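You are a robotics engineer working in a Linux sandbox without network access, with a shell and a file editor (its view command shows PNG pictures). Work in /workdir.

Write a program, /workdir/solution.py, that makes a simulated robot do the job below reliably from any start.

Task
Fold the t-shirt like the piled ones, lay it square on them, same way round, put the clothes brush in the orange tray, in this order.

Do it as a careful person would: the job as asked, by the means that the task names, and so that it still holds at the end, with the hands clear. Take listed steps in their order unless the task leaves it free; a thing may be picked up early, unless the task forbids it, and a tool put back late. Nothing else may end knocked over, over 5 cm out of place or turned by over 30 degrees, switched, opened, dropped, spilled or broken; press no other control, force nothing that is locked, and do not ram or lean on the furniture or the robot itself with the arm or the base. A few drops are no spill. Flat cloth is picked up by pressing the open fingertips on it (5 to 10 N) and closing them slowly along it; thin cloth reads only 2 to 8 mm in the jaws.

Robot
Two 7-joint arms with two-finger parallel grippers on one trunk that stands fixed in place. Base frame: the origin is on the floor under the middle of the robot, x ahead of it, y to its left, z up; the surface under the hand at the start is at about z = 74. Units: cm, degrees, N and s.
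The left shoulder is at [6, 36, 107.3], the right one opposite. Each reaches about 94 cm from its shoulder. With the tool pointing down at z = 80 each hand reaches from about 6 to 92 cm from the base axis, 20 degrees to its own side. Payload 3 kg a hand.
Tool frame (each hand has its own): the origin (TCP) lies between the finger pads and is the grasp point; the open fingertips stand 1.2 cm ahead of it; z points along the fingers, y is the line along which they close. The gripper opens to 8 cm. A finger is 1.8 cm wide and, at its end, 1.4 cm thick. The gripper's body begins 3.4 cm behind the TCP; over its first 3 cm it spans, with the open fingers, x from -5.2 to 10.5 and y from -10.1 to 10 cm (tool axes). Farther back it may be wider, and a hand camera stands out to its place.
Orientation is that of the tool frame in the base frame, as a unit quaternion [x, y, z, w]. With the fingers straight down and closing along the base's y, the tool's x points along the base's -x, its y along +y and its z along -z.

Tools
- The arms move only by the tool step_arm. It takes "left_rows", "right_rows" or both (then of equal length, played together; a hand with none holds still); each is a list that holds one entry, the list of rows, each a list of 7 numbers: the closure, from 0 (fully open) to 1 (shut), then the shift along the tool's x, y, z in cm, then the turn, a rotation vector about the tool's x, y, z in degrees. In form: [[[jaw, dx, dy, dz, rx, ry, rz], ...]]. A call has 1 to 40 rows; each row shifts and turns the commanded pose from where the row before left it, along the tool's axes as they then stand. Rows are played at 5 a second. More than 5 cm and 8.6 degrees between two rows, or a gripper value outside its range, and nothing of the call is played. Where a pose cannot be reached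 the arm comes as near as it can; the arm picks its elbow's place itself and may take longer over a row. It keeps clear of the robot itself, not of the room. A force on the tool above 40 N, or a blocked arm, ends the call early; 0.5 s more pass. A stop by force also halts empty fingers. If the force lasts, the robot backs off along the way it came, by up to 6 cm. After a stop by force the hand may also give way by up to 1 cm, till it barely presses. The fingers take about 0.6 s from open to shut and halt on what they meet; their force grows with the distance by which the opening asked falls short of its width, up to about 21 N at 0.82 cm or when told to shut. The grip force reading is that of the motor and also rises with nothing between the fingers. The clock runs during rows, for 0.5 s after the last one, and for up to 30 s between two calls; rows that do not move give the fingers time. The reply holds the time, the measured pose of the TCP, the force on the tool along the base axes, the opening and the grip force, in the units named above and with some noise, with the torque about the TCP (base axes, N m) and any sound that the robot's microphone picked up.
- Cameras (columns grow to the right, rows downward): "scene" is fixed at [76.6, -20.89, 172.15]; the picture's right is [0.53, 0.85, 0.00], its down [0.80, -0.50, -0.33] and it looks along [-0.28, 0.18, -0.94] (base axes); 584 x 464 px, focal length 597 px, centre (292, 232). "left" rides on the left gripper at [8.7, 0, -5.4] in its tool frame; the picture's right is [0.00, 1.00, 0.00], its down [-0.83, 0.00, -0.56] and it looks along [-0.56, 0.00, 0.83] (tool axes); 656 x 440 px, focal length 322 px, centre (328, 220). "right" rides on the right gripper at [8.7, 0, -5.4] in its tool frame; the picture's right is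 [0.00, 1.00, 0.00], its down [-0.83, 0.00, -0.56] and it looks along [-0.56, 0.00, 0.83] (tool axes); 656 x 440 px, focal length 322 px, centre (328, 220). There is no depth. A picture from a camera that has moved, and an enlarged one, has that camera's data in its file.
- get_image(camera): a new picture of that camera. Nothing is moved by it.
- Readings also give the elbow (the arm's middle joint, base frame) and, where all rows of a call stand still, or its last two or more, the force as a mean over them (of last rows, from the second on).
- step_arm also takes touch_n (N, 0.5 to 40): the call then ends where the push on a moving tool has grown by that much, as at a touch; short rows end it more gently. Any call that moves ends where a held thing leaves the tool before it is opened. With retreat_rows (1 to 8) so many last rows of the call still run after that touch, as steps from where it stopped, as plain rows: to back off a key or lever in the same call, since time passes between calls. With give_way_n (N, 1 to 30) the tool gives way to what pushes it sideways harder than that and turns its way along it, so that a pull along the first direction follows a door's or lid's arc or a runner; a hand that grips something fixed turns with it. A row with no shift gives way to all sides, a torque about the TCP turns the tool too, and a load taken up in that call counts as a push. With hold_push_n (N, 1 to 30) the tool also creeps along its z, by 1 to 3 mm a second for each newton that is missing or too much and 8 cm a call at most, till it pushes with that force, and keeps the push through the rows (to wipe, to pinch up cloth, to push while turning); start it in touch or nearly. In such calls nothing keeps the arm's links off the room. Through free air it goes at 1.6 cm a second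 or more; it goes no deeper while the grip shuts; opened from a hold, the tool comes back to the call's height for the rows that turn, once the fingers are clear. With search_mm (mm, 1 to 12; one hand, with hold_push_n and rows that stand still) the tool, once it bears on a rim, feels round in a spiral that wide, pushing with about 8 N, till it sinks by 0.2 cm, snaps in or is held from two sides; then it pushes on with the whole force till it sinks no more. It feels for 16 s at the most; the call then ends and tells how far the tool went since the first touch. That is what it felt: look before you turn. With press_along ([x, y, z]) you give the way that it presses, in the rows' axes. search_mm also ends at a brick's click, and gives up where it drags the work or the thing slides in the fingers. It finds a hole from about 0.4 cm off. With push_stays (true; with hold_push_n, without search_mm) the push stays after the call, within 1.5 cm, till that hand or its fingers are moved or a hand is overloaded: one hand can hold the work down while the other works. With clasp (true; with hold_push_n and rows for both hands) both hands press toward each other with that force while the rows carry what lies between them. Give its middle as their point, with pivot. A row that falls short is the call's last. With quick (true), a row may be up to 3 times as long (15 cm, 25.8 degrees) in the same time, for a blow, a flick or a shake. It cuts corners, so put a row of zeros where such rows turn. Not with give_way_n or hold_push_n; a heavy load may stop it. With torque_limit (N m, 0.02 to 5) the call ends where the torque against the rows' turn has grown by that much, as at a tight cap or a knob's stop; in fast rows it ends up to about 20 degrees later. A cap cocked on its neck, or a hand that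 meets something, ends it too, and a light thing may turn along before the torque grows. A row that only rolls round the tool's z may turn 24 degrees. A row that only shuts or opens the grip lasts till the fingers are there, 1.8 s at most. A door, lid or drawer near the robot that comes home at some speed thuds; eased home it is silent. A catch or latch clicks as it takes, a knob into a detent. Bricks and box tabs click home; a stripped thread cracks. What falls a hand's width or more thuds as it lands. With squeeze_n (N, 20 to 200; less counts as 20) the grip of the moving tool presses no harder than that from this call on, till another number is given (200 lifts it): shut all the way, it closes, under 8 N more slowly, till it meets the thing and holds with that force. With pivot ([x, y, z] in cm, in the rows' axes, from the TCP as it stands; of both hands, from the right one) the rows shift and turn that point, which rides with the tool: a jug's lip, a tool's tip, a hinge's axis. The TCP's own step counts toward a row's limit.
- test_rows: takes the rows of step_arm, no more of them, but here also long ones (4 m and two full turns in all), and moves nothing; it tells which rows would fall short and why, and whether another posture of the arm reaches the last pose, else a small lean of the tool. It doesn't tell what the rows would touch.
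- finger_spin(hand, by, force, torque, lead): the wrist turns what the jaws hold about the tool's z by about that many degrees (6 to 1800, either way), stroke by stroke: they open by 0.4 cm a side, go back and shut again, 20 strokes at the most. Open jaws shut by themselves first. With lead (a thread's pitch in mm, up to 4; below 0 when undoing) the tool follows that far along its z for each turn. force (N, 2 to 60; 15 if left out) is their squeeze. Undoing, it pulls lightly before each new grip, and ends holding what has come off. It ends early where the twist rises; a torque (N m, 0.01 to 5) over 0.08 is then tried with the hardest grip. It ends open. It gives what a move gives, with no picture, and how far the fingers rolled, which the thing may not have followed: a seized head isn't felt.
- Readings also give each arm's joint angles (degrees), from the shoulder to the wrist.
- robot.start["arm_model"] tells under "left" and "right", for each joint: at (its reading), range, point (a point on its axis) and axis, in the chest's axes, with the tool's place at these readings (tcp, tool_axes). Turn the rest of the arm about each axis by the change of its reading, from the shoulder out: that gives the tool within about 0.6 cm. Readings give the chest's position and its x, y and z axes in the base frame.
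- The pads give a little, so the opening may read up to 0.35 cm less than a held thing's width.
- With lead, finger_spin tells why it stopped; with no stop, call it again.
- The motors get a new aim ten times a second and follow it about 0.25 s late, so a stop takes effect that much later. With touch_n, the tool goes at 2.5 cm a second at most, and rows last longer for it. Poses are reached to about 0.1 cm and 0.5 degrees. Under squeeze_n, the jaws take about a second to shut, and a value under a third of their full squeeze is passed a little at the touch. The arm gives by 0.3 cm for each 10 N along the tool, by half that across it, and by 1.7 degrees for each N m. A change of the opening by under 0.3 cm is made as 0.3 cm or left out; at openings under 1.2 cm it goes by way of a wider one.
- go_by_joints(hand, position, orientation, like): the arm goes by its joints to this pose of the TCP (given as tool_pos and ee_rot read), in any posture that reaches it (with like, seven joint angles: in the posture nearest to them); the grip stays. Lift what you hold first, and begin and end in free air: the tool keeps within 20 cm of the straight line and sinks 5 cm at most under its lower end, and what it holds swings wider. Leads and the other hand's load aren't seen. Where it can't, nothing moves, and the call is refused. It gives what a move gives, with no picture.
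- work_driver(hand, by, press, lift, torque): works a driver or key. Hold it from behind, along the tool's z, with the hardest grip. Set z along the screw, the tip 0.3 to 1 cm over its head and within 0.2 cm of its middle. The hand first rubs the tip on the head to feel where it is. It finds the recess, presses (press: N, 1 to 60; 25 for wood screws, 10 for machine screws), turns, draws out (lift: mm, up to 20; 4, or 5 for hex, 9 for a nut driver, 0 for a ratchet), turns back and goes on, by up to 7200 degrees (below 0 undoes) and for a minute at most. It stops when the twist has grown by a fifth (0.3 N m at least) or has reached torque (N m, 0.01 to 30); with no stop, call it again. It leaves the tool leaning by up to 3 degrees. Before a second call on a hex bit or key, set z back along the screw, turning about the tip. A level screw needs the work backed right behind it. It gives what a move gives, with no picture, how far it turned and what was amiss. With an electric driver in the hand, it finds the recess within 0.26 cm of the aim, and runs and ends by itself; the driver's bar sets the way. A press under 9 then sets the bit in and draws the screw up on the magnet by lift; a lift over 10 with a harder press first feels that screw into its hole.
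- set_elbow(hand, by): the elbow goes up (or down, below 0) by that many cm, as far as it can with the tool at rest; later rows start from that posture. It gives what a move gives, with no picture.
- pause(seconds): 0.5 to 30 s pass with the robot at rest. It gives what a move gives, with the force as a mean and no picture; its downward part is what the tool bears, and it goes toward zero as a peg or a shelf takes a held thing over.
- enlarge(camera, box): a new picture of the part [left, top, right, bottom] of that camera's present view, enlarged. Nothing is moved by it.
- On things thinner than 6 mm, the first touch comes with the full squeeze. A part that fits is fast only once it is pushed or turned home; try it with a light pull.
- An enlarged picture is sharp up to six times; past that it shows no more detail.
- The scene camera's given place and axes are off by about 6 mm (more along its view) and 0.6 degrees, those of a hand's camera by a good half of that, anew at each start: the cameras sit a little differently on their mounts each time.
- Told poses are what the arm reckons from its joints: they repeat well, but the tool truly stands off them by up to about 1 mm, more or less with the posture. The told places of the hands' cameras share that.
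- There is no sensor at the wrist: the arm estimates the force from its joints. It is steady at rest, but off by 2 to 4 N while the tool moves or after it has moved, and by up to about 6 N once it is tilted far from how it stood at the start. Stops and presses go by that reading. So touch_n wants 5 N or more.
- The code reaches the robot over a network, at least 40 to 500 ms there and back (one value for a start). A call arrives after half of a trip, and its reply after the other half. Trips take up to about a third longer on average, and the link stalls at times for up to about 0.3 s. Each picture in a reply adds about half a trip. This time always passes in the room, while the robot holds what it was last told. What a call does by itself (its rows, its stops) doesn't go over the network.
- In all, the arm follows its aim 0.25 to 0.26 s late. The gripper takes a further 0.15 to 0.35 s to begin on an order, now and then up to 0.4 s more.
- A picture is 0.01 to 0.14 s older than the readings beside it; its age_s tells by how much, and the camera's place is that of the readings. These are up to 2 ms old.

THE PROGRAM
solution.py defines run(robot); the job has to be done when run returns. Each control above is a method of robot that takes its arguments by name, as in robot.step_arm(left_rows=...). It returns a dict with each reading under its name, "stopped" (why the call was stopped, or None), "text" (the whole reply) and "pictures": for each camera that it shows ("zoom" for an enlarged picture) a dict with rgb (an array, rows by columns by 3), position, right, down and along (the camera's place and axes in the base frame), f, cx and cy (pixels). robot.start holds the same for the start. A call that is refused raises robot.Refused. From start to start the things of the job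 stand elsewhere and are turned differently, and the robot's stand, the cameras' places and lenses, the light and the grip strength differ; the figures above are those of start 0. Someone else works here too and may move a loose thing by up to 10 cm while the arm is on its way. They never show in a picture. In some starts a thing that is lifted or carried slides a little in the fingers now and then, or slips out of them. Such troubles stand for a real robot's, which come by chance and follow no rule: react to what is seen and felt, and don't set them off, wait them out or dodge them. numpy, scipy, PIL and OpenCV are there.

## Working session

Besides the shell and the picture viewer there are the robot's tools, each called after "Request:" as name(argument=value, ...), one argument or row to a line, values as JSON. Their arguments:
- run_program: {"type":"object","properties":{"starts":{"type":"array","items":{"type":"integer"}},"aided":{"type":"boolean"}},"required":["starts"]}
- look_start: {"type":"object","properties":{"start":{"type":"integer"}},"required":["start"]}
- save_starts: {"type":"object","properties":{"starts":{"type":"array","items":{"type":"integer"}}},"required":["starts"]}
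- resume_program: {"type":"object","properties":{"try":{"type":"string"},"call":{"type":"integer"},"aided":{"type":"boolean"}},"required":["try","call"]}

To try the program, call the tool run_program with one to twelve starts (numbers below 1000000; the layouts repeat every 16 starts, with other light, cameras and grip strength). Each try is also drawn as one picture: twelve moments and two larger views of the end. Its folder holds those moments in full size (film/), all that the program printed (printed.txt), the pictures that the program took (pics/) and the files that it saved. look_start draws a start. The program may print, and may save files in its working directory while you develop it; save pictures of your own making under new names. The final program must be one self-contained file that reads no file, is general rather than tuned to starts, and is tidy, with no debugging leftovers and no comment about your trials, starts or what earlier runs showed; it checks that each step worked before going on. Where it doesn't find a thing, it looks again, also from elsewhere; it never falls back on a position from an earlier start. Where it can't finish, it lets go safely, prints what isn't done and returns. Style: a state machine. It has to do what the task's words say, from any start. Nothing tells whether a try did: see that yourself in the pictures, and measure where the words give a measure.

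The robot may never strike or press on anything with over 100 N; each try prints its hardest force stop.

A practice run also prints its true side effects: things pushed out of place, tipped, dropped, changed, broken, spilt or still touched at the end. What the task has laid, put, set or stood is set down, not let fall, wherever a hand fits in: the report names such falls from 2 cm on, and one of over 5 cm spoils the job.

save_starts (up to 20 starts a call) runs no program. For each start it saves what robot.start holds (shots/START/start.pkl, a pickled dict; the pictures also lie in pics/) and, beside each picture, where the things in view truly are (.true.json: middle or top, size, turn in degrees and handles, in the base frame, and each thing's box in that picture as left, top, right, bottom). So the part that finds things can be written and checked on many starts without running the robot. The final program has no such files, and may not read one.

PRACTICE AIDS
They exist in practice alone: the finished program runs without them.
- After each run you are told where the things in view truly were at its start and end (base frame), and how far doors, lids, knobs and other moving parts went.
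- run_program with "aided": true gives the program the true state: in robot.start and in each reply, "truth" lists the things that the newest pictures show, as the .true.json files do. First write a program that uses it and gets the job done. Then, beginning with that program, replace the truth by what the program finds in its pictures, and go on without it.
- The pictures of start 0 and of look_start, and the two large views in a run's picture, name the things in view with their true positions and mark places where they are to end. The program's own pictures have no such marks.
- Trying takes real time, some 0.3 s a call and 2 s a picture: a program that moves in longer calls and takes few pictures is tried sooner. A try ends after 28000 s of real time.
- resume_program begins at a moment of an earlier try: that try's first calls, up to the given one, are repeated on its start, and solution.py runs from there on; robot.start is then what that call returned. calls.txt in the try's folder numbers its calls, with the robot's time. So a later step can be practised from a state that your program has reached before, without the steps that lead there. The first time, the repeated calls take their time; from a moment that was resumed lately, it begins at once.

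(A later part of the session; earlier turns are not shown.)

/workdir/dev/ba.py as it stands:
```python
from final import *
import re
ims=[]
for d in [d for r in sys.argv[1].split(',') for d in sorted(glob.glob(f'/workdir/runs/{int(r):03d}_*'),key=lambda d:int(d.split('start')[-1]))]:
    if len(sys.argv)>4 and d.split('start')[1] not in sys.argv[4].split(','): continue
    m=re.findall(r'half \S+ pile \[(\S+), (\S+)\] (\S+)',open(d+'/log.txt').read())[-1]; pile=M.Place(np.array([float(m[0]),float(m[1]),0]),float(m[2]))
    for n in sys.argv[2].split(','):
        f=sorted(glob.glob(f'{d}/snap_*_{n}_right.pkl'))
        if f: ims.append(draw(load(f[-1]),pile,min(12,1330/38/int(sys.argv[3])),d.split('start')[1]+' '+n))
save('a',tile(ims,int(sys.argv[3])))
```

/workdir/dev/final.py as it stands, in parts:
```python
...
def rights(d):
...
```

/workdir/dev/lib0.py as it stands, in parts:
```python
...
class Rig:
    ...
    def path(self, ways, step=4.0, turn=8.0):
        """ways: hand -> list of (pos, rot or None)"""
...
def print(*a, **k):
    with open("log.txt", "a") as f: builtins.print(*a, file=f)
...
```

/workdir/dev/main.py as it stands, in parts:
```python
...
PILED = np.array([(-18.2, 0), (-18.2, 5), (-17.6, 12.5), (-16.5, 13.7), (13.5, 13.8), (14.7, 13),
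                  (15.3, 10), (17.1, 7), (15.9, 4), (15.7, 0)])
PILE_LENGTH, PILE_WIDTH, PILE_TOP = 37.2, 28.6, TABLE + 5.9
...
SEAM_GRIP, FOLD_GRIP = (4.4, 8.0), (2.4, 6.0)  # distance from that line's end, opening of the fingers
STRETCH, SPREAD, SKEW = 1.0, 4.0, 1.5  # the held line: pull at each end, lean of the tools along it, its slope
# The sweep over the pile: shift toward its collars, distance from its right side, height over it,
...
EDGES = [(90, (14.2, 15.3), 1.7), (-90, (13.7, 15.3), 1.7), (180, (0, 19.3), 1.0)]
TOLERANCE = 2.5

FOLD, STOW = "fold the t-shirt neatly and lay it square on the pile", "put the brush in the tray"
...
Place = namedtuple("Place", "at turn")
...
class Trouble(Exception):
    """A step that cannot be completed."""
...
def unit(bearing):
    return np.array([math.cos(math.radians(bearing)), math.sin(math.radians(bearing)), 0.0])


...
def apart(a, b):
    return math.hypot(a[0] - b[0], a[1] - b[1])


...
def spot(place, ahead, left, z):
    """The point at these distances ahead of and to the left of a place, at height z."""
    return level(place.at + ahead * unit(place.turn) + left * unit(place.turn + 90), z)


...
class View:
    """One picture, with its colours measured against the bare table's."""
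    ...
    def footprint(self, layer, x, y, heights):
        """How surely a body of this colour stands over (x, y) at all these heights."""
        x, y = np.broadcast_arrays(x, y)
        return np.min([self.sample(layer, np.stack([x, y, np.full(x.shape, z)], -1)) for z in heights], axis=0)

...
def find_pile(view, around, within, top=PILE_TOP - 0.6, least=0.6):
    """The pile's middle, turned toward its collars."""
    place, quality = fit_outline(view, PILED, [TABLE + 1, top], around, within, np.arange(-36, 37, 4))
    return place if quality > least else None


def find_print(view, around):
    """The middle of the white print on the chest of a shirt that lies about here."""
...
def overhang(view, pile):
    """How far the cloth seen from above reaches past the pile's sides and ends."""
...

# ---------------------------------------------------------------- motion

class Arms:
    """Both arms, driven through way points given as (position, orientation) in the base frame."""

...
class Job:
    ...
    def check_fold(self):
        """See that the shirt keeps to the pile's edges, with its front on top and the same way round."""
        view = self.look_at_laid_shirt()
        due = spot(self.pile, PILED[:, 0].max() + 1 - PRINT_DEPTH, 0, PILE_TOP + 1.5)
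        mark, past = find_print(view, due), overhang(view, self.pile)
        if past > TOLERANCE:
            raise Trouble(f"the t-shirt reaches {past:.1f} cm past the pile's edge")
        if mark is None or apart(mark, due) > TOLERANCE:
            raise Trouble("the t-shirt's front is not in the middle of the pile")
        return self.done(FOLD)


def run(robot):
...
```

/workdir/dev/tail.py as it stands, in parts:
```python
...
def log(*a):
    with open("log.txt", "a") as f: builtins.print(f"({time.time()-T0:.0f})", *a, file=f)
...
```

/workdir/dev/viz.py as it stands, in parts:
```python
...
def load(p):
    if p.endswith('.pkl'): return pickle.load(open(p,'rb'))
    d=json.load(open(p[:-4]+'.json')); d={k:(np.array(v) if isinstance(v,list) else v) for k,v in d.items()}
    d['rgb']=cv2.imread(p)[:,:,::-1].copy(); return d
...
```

Request:
run_program(
  starts=[0,1,2,3,4,5,6,7,8,9,12,13],
  aided=true,
)

```text
start 0: the program ran to its end; ended at 264 s after 130 calls; force stops 0; side effects: crew pile was pushed out of place; picture: runs/092_start0/film.png
truly, at the start (base frame, cm): purple t-shirt middle [63.6, -33.6, 75.1], its own corners (two of the hem, then the upper outer ends) [[61.9, -19.8, 77.4], [93.6, -29.3, 74.2], [54.4, -3.1, 74.1], [64.2, -67.0, 74.1]], the middle of its top edge [42.0, -39.3, 74.2], 53% lying open; clothes brush middle [58.6, 3.2, 75.8], turned 172.0 degrees; crew tray top [77.0, 10.0, 74.4], turned -90.0 degrees; orange tray middle [77.0, 10.0, 75.7], turned -90.0 degrees
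truly, at the end (base frame, cm): purple t-shirt middle [52.4, -36.9, 81.1], its own corners (two of the hem, then the upper outer ends) [[64.2, -34.4, 80.0], [62.0, -36.8, 80.0], [58.8, -35.7, 80.0], [59.4, -40.4, 81.2]], the middle of its top edge [71.8, -33.7, 80.0], 29% lying open; clothes brush middle [81.1, 29.1, 75.8], turned 90.0 degrees; crew tray top [79.7, 10.0, 74.4], turned -90.0 degrees; folded purple t-shirt middle [54.9, -34.9, 78.9], turned -90.0 degrees; folded purple t-shirt middle [53.8, -35.5, 76.9], turned -89.0 degrees; folded purple t-shirt middle [53.3, -36.1, 75.0], turned -92.0 degrees
Not done: dev stop

start 1: the program ran to its end; ended at 268 s after 125 calls; force stops 0; side effects: crew tray was pushed out of place; crew pile was pushed out of place; picture: runs/092_start1/film.png
truly, at the start (base frame, cm): purple t-shirt middle [48.0, -17.5, 75.1], its own corners (two of the hem, then the upper outer ends) [[46.2, -3.7, 77.4], [77.9, -13.1, 74.2], [38.7, 12.9, 74.1], [48.8, -50.9, 74.1]], the middle of its top edge [26.4, -23.4, 74.2], 53% lying open; clothes brush middle [41.1, 28.7, 75.8], turned 164.0 degrees; crew tray top [62.0, 25.0, 74.4], turned -90.0 degrees; orange tray middle [62.0, 25.0, 75.7], turned -90.0 degrees
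truly, at the end (base frame, cm): purple t-shirt middle [49.3, -36.0, 81.2], its own corners (two of the hem, then the upper outer ends) [[61.1, -34.1, 80.4], [58.1, -34.6, 80.8], [56.6, -38.1, 80.0], [56.6, -40.3, 81.1]], the middle of its top edge [68.1, -35.2, 80.0], 27% lying open; clothes brush middle [71.1, 44.5, 75.8], turned 90.0 degrees; crew tray top [73.0, 25.0, 74.4], turned -90.0 degrees; folded purple t-shirt middle [50.7, -35.1, 78.9], turned -94.0 degrees; folded purple t-shirt middle [50.8, -34.5, 76.9], turned -93.0 degrees; folded purple t-shirt middle [50.2, -35.1, 75.0], turned -95.0 degrees; orange tray middle [73.0, 25.0, 75.7], turned -90.0 degrees
Not done: dev stop

start 2: the program ran to its end; ended at 257 s after 126 calls; force stops 0; side effects: crew pile was pushed out of place; picture: runs/092_start2/film.png
truly, at the start (base frame, cm): purple t-shirt middle [61.8, -19.4, 75.1], its own corners (two of the hem, then the upper outer ends) [[60.0, -5.6, 77.4], [91.7, -15.1, 74.2], [52.6, 11.1, 74.1], [62.4, -52.8, 74.1]], the middle of its top edge [40.2, -25.2, 74.2], 53% lying open; clothes brush middle [63.0, 28.0, 75.8], turned -25.0 degrees; crew tray top [77.0, 25.0, 74.4], turned -90.0 degrees
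truly, at the end (base frame, cm): purple t-shirt middle [52.3, -35.3, 81.2], its own corners (two of the hem, then the upper outer ends) [[62.0, -34.3, 80.6], [58.1, -32.0, 80.7], [60.4, -36.7, 80.0], [60.4, -37.5, 81.5]], the middle of its top edge [71.3, -34.6, 80.0], 27% lying open; clothes brush middle [80.4, 44.2, 75.8], turned -90.0 degrees; crew tray top [79.7, 25.0, 74.4], turned -90.0 degrees; folded purple t-shirt middle [53.3, -35.0, 78.9], turned -90.0 degrees; folded purple t-shirt middle [53.4, -34.5, 76.9], turned -89.0 degrees; folded purple t-shirt middle [52.9, -35.1, 75.0], turned -92.0 degrees
Not done: dev stop

start 3: the program ran to its end; ended at 249 s after 131 calls; force stops 0; side effects: crew pile was pushed out of place; picture: runs/092_start3/film.png
truly, at the start (base frame, cm): purple t-shirt middle [63.1, -28.2, 75.1], its own corners (two of the hem, then the upper outer ends) [[61.2, -14.4, 77.4], [93.0, -23.7, 74.2], [53.7, 2.2, 74.1], [64.0, -61.6, 74.1]], the middle of its top edge [41.5, -34.2, 74.2], 53% lying open; clothes brush middle [47.3, 12.5, 75.8], turned -86.0 degrees; crew tray top [77.0, 15.0, 74.4], turned -90.0 degrees; orange tray middle [77.0, 15.0, 75.7], turned -90.0 degrees
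truly, at the end (base frame, cm): purple t-shirt middle [51.2, -35.1, 81.1], its own corners (two of the hem, then the upper outer ends) [[63.0, -29.4, 80.3], [60.0, -33.6, 80.0], [56.2, -35.2, 80.0], [60.3, -36.8, 81.0]], the middle of its top edge [70.5, -32.8, 80.0], 29% lying open; clothes brush middle [81.1, 34.3, 75.8], turned -90.0 degrees; crew tray top [79.3, 15.1, 74.4], turned -90.0 degrees; folded purple t-shirt middle [54.2, -34.1, 78.9], turned -90.0 degrees; folded purple t-shirt middle [53.7, -34.4, 76.9], turned -90.0 degrees; folded purple t-shirt middle [53.1, -35.0, 75.0], turned -92.0 degrees
Not done: dev stop

start 4: the program ran to its end; ended at 262 s after 123 calls; force stops 0; side effects: crew pile was pushed out of place; picture: runs/092_start4/film.png
truly, at the start (base frame, cm): purple t-shirt middle [55.3, -23.1, 75.1], its own corners (two of the hem, then the upper outer ends) [[53.7, -9.2, 77.4], [85.3, -19.0, 74.2], [46.4, 7.5, 74.1], [55.7, -56.5, 74.1]], the middle of its top edge [33.6, -28.7, 74.2], 53% lying open; clothes brush middle [48.0, 19.1, 75.8], turned 22.0 degrees; crew tray top [72.0, 20.0, 74.4], turned -90.0 degrees; orange tray middle [72.0, 20.0, 75.7], turned -90.0 degrees
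truly, at the end (base frame, cm): purple t-shirt middle [51.8, -35.4, 81.0], its own corners (two of the hem, then the upper outer ends) [[65.7, -30.2, 80.0], [64.2, -36.7, 80.0], [56.6, -35.5, 80.0], [58.0, -36.7, 80.7]], the middle of its top edge [69.6, -35.3, 80.0], 29% lying open; clothes brush middle [76.2, 38.6, 75.8], turned 90.0 degrees; crew tray top [74.8, 20.1, 74.4], turned -90.0 degrees; folded purple t-shirt middle [52.9, -35.1, 78.9], turned -93.0 degrees; folded purple t-shirt middle [53.0, -34.5, 76.9], turned -91.0 degrees; folded purple t-shirt middle [52.4, -35.1, 75.0], turned -94.0 degrees
Not done: dev stop

start 5: the program ran to its end; ended at 280 s after 135 calls; force stops 0; side effects: crew tray was pushed out of place; crew pile was pushed out of place; picture: runs/092_start5/film.png
truly, at the start (base frame, cm): purple t-shirt middle [51.8, -19.4, 75.1], its own corners (two of the hem, then the upper outer ends) [[50.1, -5.6, 77.4], [81.7, -15.1, 74.2], [42.6, 11.1, 74.1], [52.4, -52.8, 74.1]], the middle of its top edge [30.2, -25.2, 74.2], 53% lying open; clothes brush middle [55.6, 33.0, 75.8], turned 79.0 degrees; crew tray top [67.0, 25.0, 74.4], turned -90.0 degrees; orange tray middle [67.0, 25.0, 75.7], turned -90.0 degrees
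truly, at the end (base frame, cm): purple t-shirt middle [49.0, -35.8, 81.2], its own corners (two of the hem, then the upper outer ends) [[59.9, -36.6, 81.2], [60.0, -37.2, 81.2], [53.7, -38.4, 80.0], [55.3, -40.7, 82.0]], the middle of its top edge [67.8, -35.5, 80.0], 27% lying open; clothes brush middle [71.0, 44.4, 75.8], turned 90.0 degrees; crew tray top [73.0, 25.0, 74.4], turned -90.0 degrees; folded purple t-shirt middle [51.6, -35.1, 78.9], turned -94.0 degrees; folded purple t-shirt middle [51.7, -34.5, 76.9], turned -93.0 degrees; folded purple t-shirt middle [51.2, -35.1, 75.0], turned -95.0 degrees; orange tray middle [73.0, 25.0, 75.7], turned -90.0 degrees
Not done: dev stop

start 6: the program ran to its end; ended at 239 s after 123 calls; force stops 0; side effects: crew pile was pushed out of place; picture: runs/092_start6/film.png
truly, at the start (base frame, cm): purple t-shirt middle [56.8, -29.4, 75.1], its own corners (two of the hem, then the upper outer ends) [[55.0, -15.6, 77.4], [86.7, -25.1, 74.2], [47.6, 1.1, 74.1], [57.4, -62.8, 74.1]], the middle of its top edge [35.2, -35.2, 74.2], 53% lying open; clothes brush middle [46.6, 9.2, 75.8], turned -176.0 degrees; crew tray top [72.0, 15.0, 74.4], turned -90.0 degrees; orange tray middle [72.0, 15.0, 75.7], turned -90.0 degrees
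truly, at the end (base frame, cm): purple t-shirt middle [51.3, -35.3, 81.0], its own corners (two of the hem, then the upper outer ends) [[65.4, -30.6, 80.5], [63.9, -36.5, 80.0], [54.9, -32.4, 80.0], [59.9, -35.0, 81.3]], the middle of its top edge [69.3, -36.9, 80.0], 29% lying open; clothes brush middle [76.0, 33.8, 75.8], turned -90.0 degrees; crew tray top [75.0, 15.2, 74.4], turned -90.0 degrees; folded purple t-shirt middle [52.8, -34.7, 78.9], turned -92.0 degrees; folded purple t-shirt middle [53.0, -34.4, 76.9], turned -92.0 degrees; folded purple t-shirt middle [52.4, -35.0, 75.0], turned -94.0 degrees
Not done: dev stop

start 7: the program ran to its end; ended at 269 s after 137 calls; force stops 0; side effects: crew pile was pushed out of place; picture: runs/092_start7/film.png
truly, at the start (base frame, cm): purple t-shirt middle [61.8, -24.4, 75.1], its own corners (two of the hem, then the upper outer ends) [[60.1, -10.6, 77.4], [91.7, -20.1, 74.2], [52.6, 6.1, 74.1], [62.4, -57.8, 74.1]], the middle of its top edge [40.2, -30.2, 74.2], 53% lying open; clothes brush middle [60.7, 17.6, 75.8], turned -176.0 degrees; crew tray top [77.0, 20.0, 74.4], turned -90.0 degrees; orange tray middle [77.0, 20.0, 75.7], turned -90.0 degrees
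truly, at the end (base frame, cm): purple t-shirt middle [52.5, -34.5, 81.0], its own corners (two of the hem, then the upper outer ends) [[68.5, -27.5, 80.0], [64.8, -36.6, 80.0], [55.5, -35.0, 80.0], [60.2, -39.6, 80.8]], the middle of its top edge [69.9, -33.8, 80.0], 28% lying open; clothes brush middle [81.1, 39.2, 75.8], turned -91.0 degrees; crew tray top [79.6, 20.0, 74.4], turned -90.0 degrees; folded purple t-shirt middle [54.8, -33.6, 78.9], turned -94.0 degrees; folded purple t-shirt middle [54.5, -34.1, 76.9], turned -93.0 degrees; folded purple t-shirt middle [54.1, -34.7, 75.0], turned -96.0 degrees
Not done: dev stop

start 8: the program ran to its end; ended at 241 s after 127 calls; force stops 1, the hardest at 40 N; side effects: crew pile was pushed out of place; picture: runs/092_start8/film.png
truly, at the start (base frame, cm): purple t-shirt middle [55.5, -27.8, 75.1], its own corners (two of the hem, then the upper outer ends) [[53.8, -14.0, 77.4], [85.5, -23.6, 74.2], [46.4, 2.7, 74.1], [56.0, -61.2, 74.1]], the middle of its top edge [33.9, -33.5, 74.2], 53% lying open; clothes brush middle [41.2, 13.8, 75.8], turned -49.0 degrees; crew tray top [72.0, 15.0, 74.4], turned -90.0 degrees; orange tray middle [72.0, 15.0, 75.7], turned -90.0 degrees
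truly, at the end (base frame, cm): purple t-shirt middle [50.3, -35.4, 81.2], its own corners (two of the hem, then the upper outer ends) [[61.3, -31.9, 80.2], [59.1, -34.0, 80.0], [55.3, -34.5, 80.0], [57.2, -39.2, 80.8]], the middle of its top edge [69.8, -34.9, 80.0], 28% lying open; clothes brush middle [75.4, 33.2, 75.8], turned -89.0 degrees; crew tray top [74.9, 15.1, 74.4], turned -90.0 degrees; folded purple t-shirt middle [53.1, -34.2, 78.9], turned -92.0 degrees; folded purple t-shirt middle [52.8, -34.3, 76.9], turned -91.0 degrees; folded purple t-shirt middle [52.2, -34.9, 75.0], turned -94.0 degrees
Not done: dev stop

start 9: the program ran to its end; ended at 278 s after 126 calls; force stops 0; side effects: crew pile was pushed out of place; picture: runs/092_start9/film.png
truly, at the start (base frame, cm): purple t-shirt middle [56.8, -19.4, 75.1], its own corners (two of the hem, then the upper outer ends) [[55.0, -5.6, 77.4], [86.7, -15.1, 74.2], [47.6, 11.1, 74.1], [57.4, -52.8, 74.1]], the middle of its top edge [35.2, -25.2, 74.2], 53% lying open; clothes brush middle [55.2, 24.8, 75.8], turned 75.0 degrees; crew tray top [72.0, 25.0, 74.4], turned -90.0 degrees; orange tray middle [72.0, 25.0, 75.7], turned -90.0 degrees
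truly, at the end (base frame, cm): purple t-shirt middle [52.1, -36.2, 81.2], its own corners (two of the hem, then the upper outer ends) [[66.9, -31.2, 80.0], [65.9, -37.5, 80.0], [57.1, -38.3, 80.0], [59.5, -39.8, 82.3]], the middle of its top edge [68.4, -35.9, 80.0], 26% lying open; clothes brush middle [76.0, 42.3, 75.8], turned 90.0 degrees; crew tray top [74.8, 25.1, 74.4], turned -90.0 degrees; folded purple t-shirt middle [53.2, -35.1, 78.9], turned -92.0 degrees; folded purple t-shirt middle [53.3, -34.5, 76.9], turned -91.0 degrees; folded purple t-shirt middle [52.7, -35.1, 75.0], turned -94.0 degrees; orange tray middle [74.8, 25.1, 75.7], turned -90.0 degrees
Not done: dev stop

start 12: the program ran to its end; ended at 265 s after 127 calls; force stops 0; side effects: crew pile was pushed out of place; crew tray was pushed out of place; picture: runs/092_start12/film.png
truly, at the start (base frame, cm): purple t-shirt middle [51.8, -34.4, 75.1], its own corners (two of the hem, then the upper outer ends) [[50.1, -20.6, 77.4], [81.7, -30.1, 74.2], [42.6, -3.9, 74.1], [52.4, -67.8, 74.1]], the middle of its top edge [30.2, -40.2, 74.2], 53% lying open; clothes brush middle [38.6, 11.5, 75.8], turned -23.0 degrees; crew tray top [67.0, 10.0, 74.4], turned -90.0 degrees; orange tray middle [67.0, 10.0, 75.7], turned -90.0 degrees
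truly, at the end (base frame, cm): purple t-shirt middle [49.6, -38.5, 81.1], its own corners (two of the hem, then the upper outer ends) [[60.0, -35.0, 80.3], [60.4, -38.7, 80.0], [54.0, -37.1, 80.0], [56.6, -41.4, 81.1]], the middle of its top edge [68.6, -39.5, 80.0], 29% lying open; clothes brush middle [71.1, 28.3, 75.8], turned -89.0 degrees; crew tray top [72.9, 9.9, 74.4], turned -90.0 degrees; folded purple t-shirt middle [51.9, -36.7, 78.9], turned -94.0 degrees; folded purple t-shirt middle [52.0, -36.2, 76.9], turned -93.0 degrees; folded purple t-shirt middle [51.4, -36.7, 75.0], turned -96.0 degrees
Not done: dev stop

start 13: the program ran to its end; ended at 313 s after 145 calls; force stops 1, the hardest at 40 N; side effects: crew tray was pushed out of place; crew pile was pushed out of place; picture: runs/092_start13/film.png
truly, at the start (base frame, cm): purple t-shirt middle [46.8, -14.4, 75.1], its own corners (two of the hem, then the upper outer ends) [[45.1, -0.6, 77.4], [76.7, -10.1, 74.2], [37.6, 16.1, 74.1], [47.4, -47.8, 74.1]], the middle of its top edge [25.2, -20.2, 74.2], 53% lying open; clothes brush middle [28.9, 25.3, 75.8], turned -168.0 degrees; crew tray top [62.0, 30.0, 74.4], turned -90.0 degrees; orange tray middle [62.0, 30.0, 75.7], turned -90.0 degrees
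truly, at the end (base frame, cm): purple t-shirt middle [48.5, -36.7, 81.1], its own corners (two of the hem, then the upper outer ends) [[59.9, -36.2, 80.1], [58.9, -38.6, 80.1], [52.8, -38.6, 80.0], [56.6, -41.5, 81.4]], the middle of its top edge [67.2, -34.9, 80.0], 28% lying open; clothes brush middle [70.9, 49.1, 75.8], turned -90.0 degrees; crew tray top [73.0, 30.1, 74.4], turned -90.0 degrees; folded purple t-shirt middle [51.2, -35.0, 78.9], turned -93.0 degrees; folded purple t-shirt middle [51.3, -34.4, 76.9], turned -92.0 degrees; folded purple t-shirt middle [50.7, -35.0, 75.0], turned -95.0 degrees; orange tray middle [73.0, 30.1, 75.7], turned -90.0 degrees
Not done: dev stop
```

```bash
cd /workdir/dev; cp main_v15.py ../solution.py; python3 feat.py 92 L,drift,hemR,hemL,seamR,seamL,px,py,tilt,le,leM,ri,riM,fo,foM,co,top; python3 feat.py 91 L,drift,hemR,hemL,seamR,seamL,px,py,tilt,le,leM,ri,riM,fo,foM,co,top | tail -2; grep -H "hangs_short" ../runs/092_*/log.txt | cut -c9-; grep -c "== start_over" ../runs/092_*/log.txt | cut -c9- | tr '\n' ' '; grep -B3 STOP ../runs/092_start{8,13}/log.txt | sed 's/ j=\[[^]]*\]//g' | cut -c9-150; python3 ba.py 92 laid,end 6
```

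```text
              L drift  hemR  hemL seamR seamL    px    py  tilt    le   leM    ri   riM    fo   foM    co   top
092_0      37.0   2.2   6.3   8.8   3.6   4.6   1.5   0.1   4.6  13.9  14.7  14.9  15.0  18.0  18.7  19.2  84.1
092_1      36.9   1.9   6.9   8.1   3.9   4.2   2.2   0.6   3.1  13.9  14.7  13.8  14.7  17.5  18.0  18.9  84.1
092_2      36.6   1.9   8.1   8.9   3.6   4.3   2.6   0.0   3.8  13.9  14.4  13.2  13.4  17.4  18.2  19.0  83.9
092_3      37.0   2.2   6.6   8.2   3.5   4.3   0.7  -0.2   4.3  14.5  15.3  14.3  14.7  19.2  20.3  18.5  84.1
092_4      35.9   2.5   4.3   6.0   3.4   3.9   1.8  -0.6   1.9  14.8  15.7  14.2  14.3  17.5  17.6  18.6  84.0
092_5      36.6   1.4   6.5   4.4   4.3   3.2   1.2   0.8   1.3  13.7  14.2  13.5  14.0  17.6  18.4  18.2  84.4
092_6      35.9   2.0   6.0   6.5   3.7   4.3   0.9  -0.7  -0.4  14.2  14.9  15.1  15.9  17.8  18.5  17.8  83.8
092_7      35.8   1.8   4.6   7.3   4.4   4.2  -0.1   1.8   0.5  14.3  14.8  14.6  15.2  18.3  18.9  16.7  84.6
092_8      36.6   1.8   6.2   6.1   3.8   3.7   1.0  -0.6   2.3  13.5  13.9  14.2  14.5  18.1  18.6  18.2  84.0
092_9      35.7   1.7   6.2   5.2   4.2   4.1   0.7  -0.3   2.7  13.3  14.1  13.3  13.5  17.6  18.3  17.9  83.5
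092_12     36.8   2.2   5.7   6.7   3.4   3.6   1.2  -0.8   0.5  13.7  14.0  15.2  15.6  17.5  17.6  18.5  84.1
092_13     36.3   1.4   6.4   5.5   4.3   3.1   0.9   1.2   3.5  13.7  14.4  14.8  15.3  17.5  17.6  18.2  84.3
mean       36.4   1.9   6.1   6.8   3.8   4.0   1.2   0.1   2.3  13.9  14.6  14.3  14.7  17.8  18.4  18.3  84.1
sd          0.5   0.3   0.9   1.4   0.4   0.4   0.7   0.8   1.5   0.4   0.5   0.7   0.8   0.5   0.7   0.6   0.3
mean       36.6   2.0   6.4   6.7   3.8   3.7   1.4  -0.1   2.8  13.8  14.4  14.2  15.0  18.4  19.0  18.3  84.3
sd          0.5   0.4   1.1   1.1   0.4   0.4   0.9   0.7   2.6   0.4   0.5   0.5   0.8   1.1   1.0   0.7   0.5
092_start0/log.txt:(325) hangs_short 0.0
092_start0/log.txt:(618) hangs_short 1.0199644304210338
092_start1/log.txt:(418) hangs_short 0.0
092_start2/log.txt:(377) hangs_short 0.0
092_start3/log.txt:(307) hangs_short 0.0
092_start0/log.txt:0 092_start1/log.txt:0 092_start12/log.txt:0 092_start13/log.txt:0 092_start2/log.txt:0 092_start3/log.txt:0 092_start4/log.txt:0 092_start5/log.txt:0 092_start6/log.txt:0 092_start7/log.txt:0 092_start8/log.txt:0 092_start9/log.txt:0 092_start8/log.txt-(24) 16 step 16.3 l:[40.7,14.0,77.7] F=0.0 w=3.76 r:[38.4,-30.0,117.9] F=0.3 w=8.01
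092_start8/log.txt-(31) 18 step 20.1 l:[75.4,33.7,77.7] F=-0.7 w=3.76 r:[38.3,-30.0,118.0] F=0.6 w=8.01
092_start8/log.txt-(35) 20 step 21.7 l:[75.4,33.7,76.3] F=0.7 w=3.76 r:[38.3,-30.0,117.9] F=0.1 w=8.01
092_start8/log.txt:(35)    STOP stopped in row 2 (left hand): the force on the tool changed by as much as was asked; the commanded pose now li

092_start8/log.txt-(705) 81 step 141.0 l:[66.0,-2.3,77.4] F=0.1 w=6.0 r:[38.0,-3.1,77.4] F=-0.2 w=8.01
092_start8/log.txt-(717) 82 step 142.6 l:[66.1,-2.2,75.6] F=6.6 w=6.0 r:[38.1,-3.1,75.5] F=4.1 w=7.99
092_start8/log.txt-(730) 83 step 143.8 l:[66.1,-2.2,75.6] F=2.9 w=3.69 r:[38.2,-3.0,75.5] F=2.6 w=5.03
092_start8/log.txt:(730)    STOP stopped in row 4 (right hand): the force on the tool passed its limit at 40 N (the readings are from after th

092_start13/log.txt-(36) 20 step 28.5 l:[45.9,62.1,110.0] F=-0.1 w=8.02 r:[29.2,25.0,77.6] F=-2.0 w=3.76
092_start13/log.txt-(40) 22 step 30.8 l:[45.9,62.1,110.0] F=-1.3 w=8.02 r:[44.0,25.5,77.7] F=-0.9 w=3.76
092_start13/log.txt-(44) 24 step 33.1 l:[46.0,62.1,110.0] F=-1.4 w=8.02 r:[44.0,25.5,76.1] F=-0.1 w=3.76
092_start13/log.txt:(44)    STOP stopped in row 2 (right hand): the force on the tool changed by as much as was asked; the commanded pose now 

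092_start13/log.txt-(72) 36 step 54.1 l:[44.0,25.3,77.7] F=-1.3 w=3.76 r:[46.0,-40.0,106.0] F=-0.6 w=5.78
092_start13/log.txt-(87) 38 step 60.1 l:[71.0,49.1,77.8] F=-0.4 w=3.76 r:[46.0,-40.0,106.0] F=-1.2 w=5.78
092_start13/log.txt-(92) 40 step 62.5 l:[70.9,49.1,76.2] F=0.6 w=3.76 r:[46.0,-40.0,106.0] F=-1.1 w=5.78
092_start13/log.txt:(92)    STOP stopped in row 2 (left hand): the force on the tool changed by as much as was asked; the commanded pose now l

092_start13/log.txt-(145) 61 step 101.2 l:[29.6,2.0,77.4] F=0.0 w=4.79 r:[34.3,-41.7,77.4] F=2.1 w=4.79
092_start13/log.txt-(176) 62 step 103.0 l:[29.7,2.1,75.5] F=3.0 w=4.79 r:[34.3,-41.7,75.6] F=33.8 w=4.79
092_start13/log.txt-(418) 63 step 109.2 l:[29.8,1.9,75.5] F=1.8 w=0.61 r:[34.3,-41.6,75.7] F=2.3 w=0.3
092_start13/log.txt:(418)    STOP stopped in row 9 (right hand): the force on the tool passed its limit at 40 N (the readings are from after t
```

View /workdir/tmp/a.png

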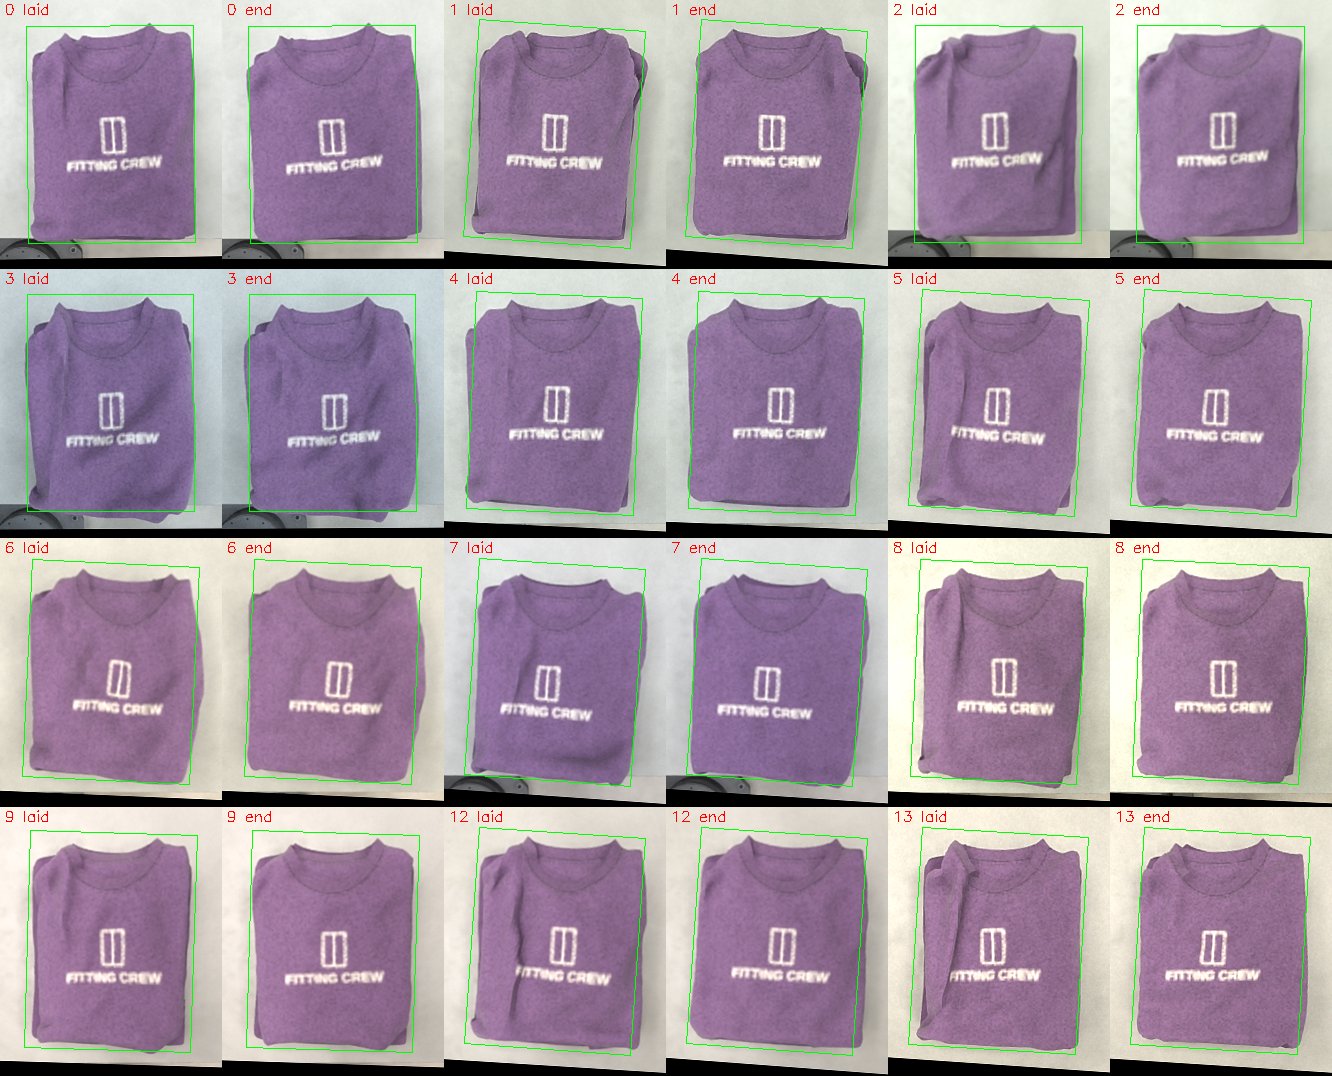

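```bash
cd /workdir/dev; sed -i 's/^STRETCH, SPREAD, SKEW = 1.0,/STRETCH, SPREAD, SKEW = 0.5,/' main.py; cat > crease.py <<'E'
from final import *
import re
def creases(view, pile):
    along, across = np.meshgrid(np.arange(-16, 8, 0.2), np.arange(-12, 12, 0.2))
    points = pile.at + along[..., None] * M.unit(pile.turn) + across[..., None] * M.unit(pile.turn + 90)
    green = view.footprint(view.light[..., 1], points[..., 0], points[..., 1], [M.PILE_TOP + 1.5])
    green -= np.median(green)
    plain = cv2.erode((green < 0.2).astype(np.uint8), np.ones((7, 7))) > 0
    shade = cv2.GaussianBlur(np.minimum(green, 0.1), (0, 0), 1.5)
    furrow = cv2.morphologyEx(shade, cv2.MORPH_BLACKHAT, np.ones((15, 15)))
    return [round(float((plain & (furrow > t)).sum() * 0.04), 1) for t in (0.1, 0.14, 0.18)]
out=[]
for d in sorted(glob.glob('/workdir/runs/089_*')):
    for K in '02':
        os.environ['K']=K; a,b,c=map(load,rights(d)); pile=M.find_pile(M.View(a),np.array([53,-37,0]),14); v=M.View(b)
        out.append((d[14:]+' K'+K,creases(v,pile),round(M.overhang(v,pile),1)))
for d in sorted(glob.glob('/workdir/runs/09[12]_*')+glob.glob('/workdir/runs/082_start219')+glob.glob('/workdir/runs/068_start1')):
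    m=re.findall(r'half \S+ pile \[(\S+), (\S+)\] (\S+)',open(d+'/log.txt').read())[-1]; pile=M.Place(np.array([float(m[0]),float(m[1]),0]),float(m[2]))
    v=M.View(load(sorted(glob.glob(d+'/snap_*_end_right.pkl'))[-1])); out.append((d[14:],creases(v,pile),round(M.overhang(v,pile),1)))
for o in sorted(out,key=lambda o:-o[1][1])[:22]: print(*o)
print(sorted(o[2] for o in out)[-10:])
E
python3 crease.py
```

```text
082_start219 [59.0, 41.5, 28.5] 1.9
091_start236 [44.9, 31.0, 19.6] 3.0
089_start233 K0 [34.0, 14.5, 6.2] 2.1
089_start234 K2 [30.1, 13.7, 4.0] 1.3
089_start239 K0 [28.4, 12.9, 6.9] 1.2
089_start241 K2 [25.0, 12.4, 3.8] 0.8
089_start234 K0 [21.2, 9.3, 3.2] 2.2
089_start239 K2 [23.6, 9.1, 3.6] 1.1
089_start241 K0 [13.8, 5.8, 0.6] 1.9
068_start1 [16.1, 4.7, 0.1] 2.5
092_start3 [21.4, 4.0, 0.0] 1.6
089_start236 K0 [18.2, 3.8, 0.0] 1.2
089_start233 K2 [15.0, 3.7, 0.3] 1.3
089_start240 K0 [9.0, 3.6, 0.2] 0.8
092_start2 [7.6, 1.6, 0.0] 0.1
091_start233 [3.5, 1.3, 0.0] 0.6
089_start232 K0 [6.4, 0.6, 0.0] 0.6
092_start5 [0.9, 0.6, 0.4] -0.1
089_start242 K0 [11.6, 0.5, 0.1] 0.8
091_start219 [1.0, 0.5, 0.2] 0.2
092_start6 [4.0, 0.2, 0.0] 1.5
092_start9 [0.3, 0.2, 0.0] -0.2
[np.float64(1.4), np.float64(1.4), np.float64(1.5), np.float64(1.6), np.float64(1.9), np.float64(1.9), np.float64(2.1), np.float64(2.2), np.float64(2.5), np.float64(3.0)]
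```

```bash
cd /workdir/dev; python3 - <<'E'
s=open('main.py').read()
s=s.replace('''

# ---------------------------------------------------------------- motion
''','''

def creased_area(view, pile):
    """How many square cm of the laid shirt, below its collar and beside its print, lie in the shade of a crease."""
    cell = 0.2
    along, across = np.meshgrid(np.arange(-16, 8, cell), np.arange(-12, 12, cell))
    points = pile.at + along[..., None] * unit(pile.turn) + across[..., None] * unit(pile.turn + 90)
    green = view.footprint(view.light[..., 1], points[..., 0], points[..., 1], [PILE_TOP + 1.5])
    green -= np.median(green)
    unprinted = cv2.erode((green < 0.2).astype(np.uint8), np.ones((7, 7))) > 0
    shade = cv2.GaussianBlur(np.minimum(green, 0.1), (0, 0), 1.5)
    furrows = cv2.morphologyEx(shade, cv2.MORPH_BLACKHAT, np.ones((15, 15))) > 0.14
    return (unprinted & furrows).sum() * cell ** 2


# ---------------------------------------------------------------- motion
''',1)
s=s.replace("TOLERANCE = 2.5\n","TOLERANCE, MOST_CREASED = 2.5, 8.0\n")
s=s.replace('''        """See that the shirt keeps to the pile's edges, with its front on top and the same way round."""''','''        """See that the shirt is smooth and keeps to the pile's edges, with its front on top and the same way round."""''')
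s=s.replace('''            raise Trouble("the t-shirt's front is not in the middle of the pile")
''','''            raise Trouble("the t-shirt's front is not in the middle of the pile")
        if creased_area(view, self.pile) > MOST_CREASED:
            raise Trouble("the t-shirt is creased")
''')
open('main.py','w').write(s)
E
awk 'length>120' main.py; python3 -m pyflakes main.py 2>&1 | head; python3 - <<'E'
import sys; sys.path.insert(0,'/workdir/dev')
from final import *
import re
for d in ('091_start236','092_start3','092_start8'):
    d='/workdir/runs/'+d
    m=re.findall(r'half \S+ pile \[(\S+), (\S+)\] (\S+)',open(d+'/log.txt').read())[-1]; pile=M.Place(np.array([float(m[0]),float(m[1]),0]),float(m[2]))
    v=M.View(load(sorted(glob.glob(d+'/snap_*_end_right.pkl'))[-1])); print(M.creased_area(v,pile))
for d in sorted(glob.glob('/workdir/runs/09[12]_*')):
    m=re.findall(r'half \S+ pile \[(\S+), (\S+)\] (\S+)',open(d+'/log.txt').read())[-1]; pile=M.Place(np.array([float(m[0]),float(m[1]),0]),float(m[2]))
    v=M.View(load(sorted(glob.glob(d+'/snap_*_end_right.pkl'))[-1])); due=M.spot(pile,M.PILED[:,0].max()+1-M.PRINT_DEPTH,0,M.PILE_TOP+1.5); print(round(M.apart(M.find_print(v,due),due),1),end=' ')
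E
cp main.py main_v16.py; cp main.py ../solution.py
```

```text
python3.13: No module named pyflakes
31.040000000000006
4.000000000000001
0.0
2.5 1.1 0.6 1.4 0.6 1.2 2.7 1.1 1.0 1.1 2.2 0.3 1.0 1.8 1.1 1.2 2.1 0.3 1.4 1.1 0.8 1.9 0.7 0.3 
```

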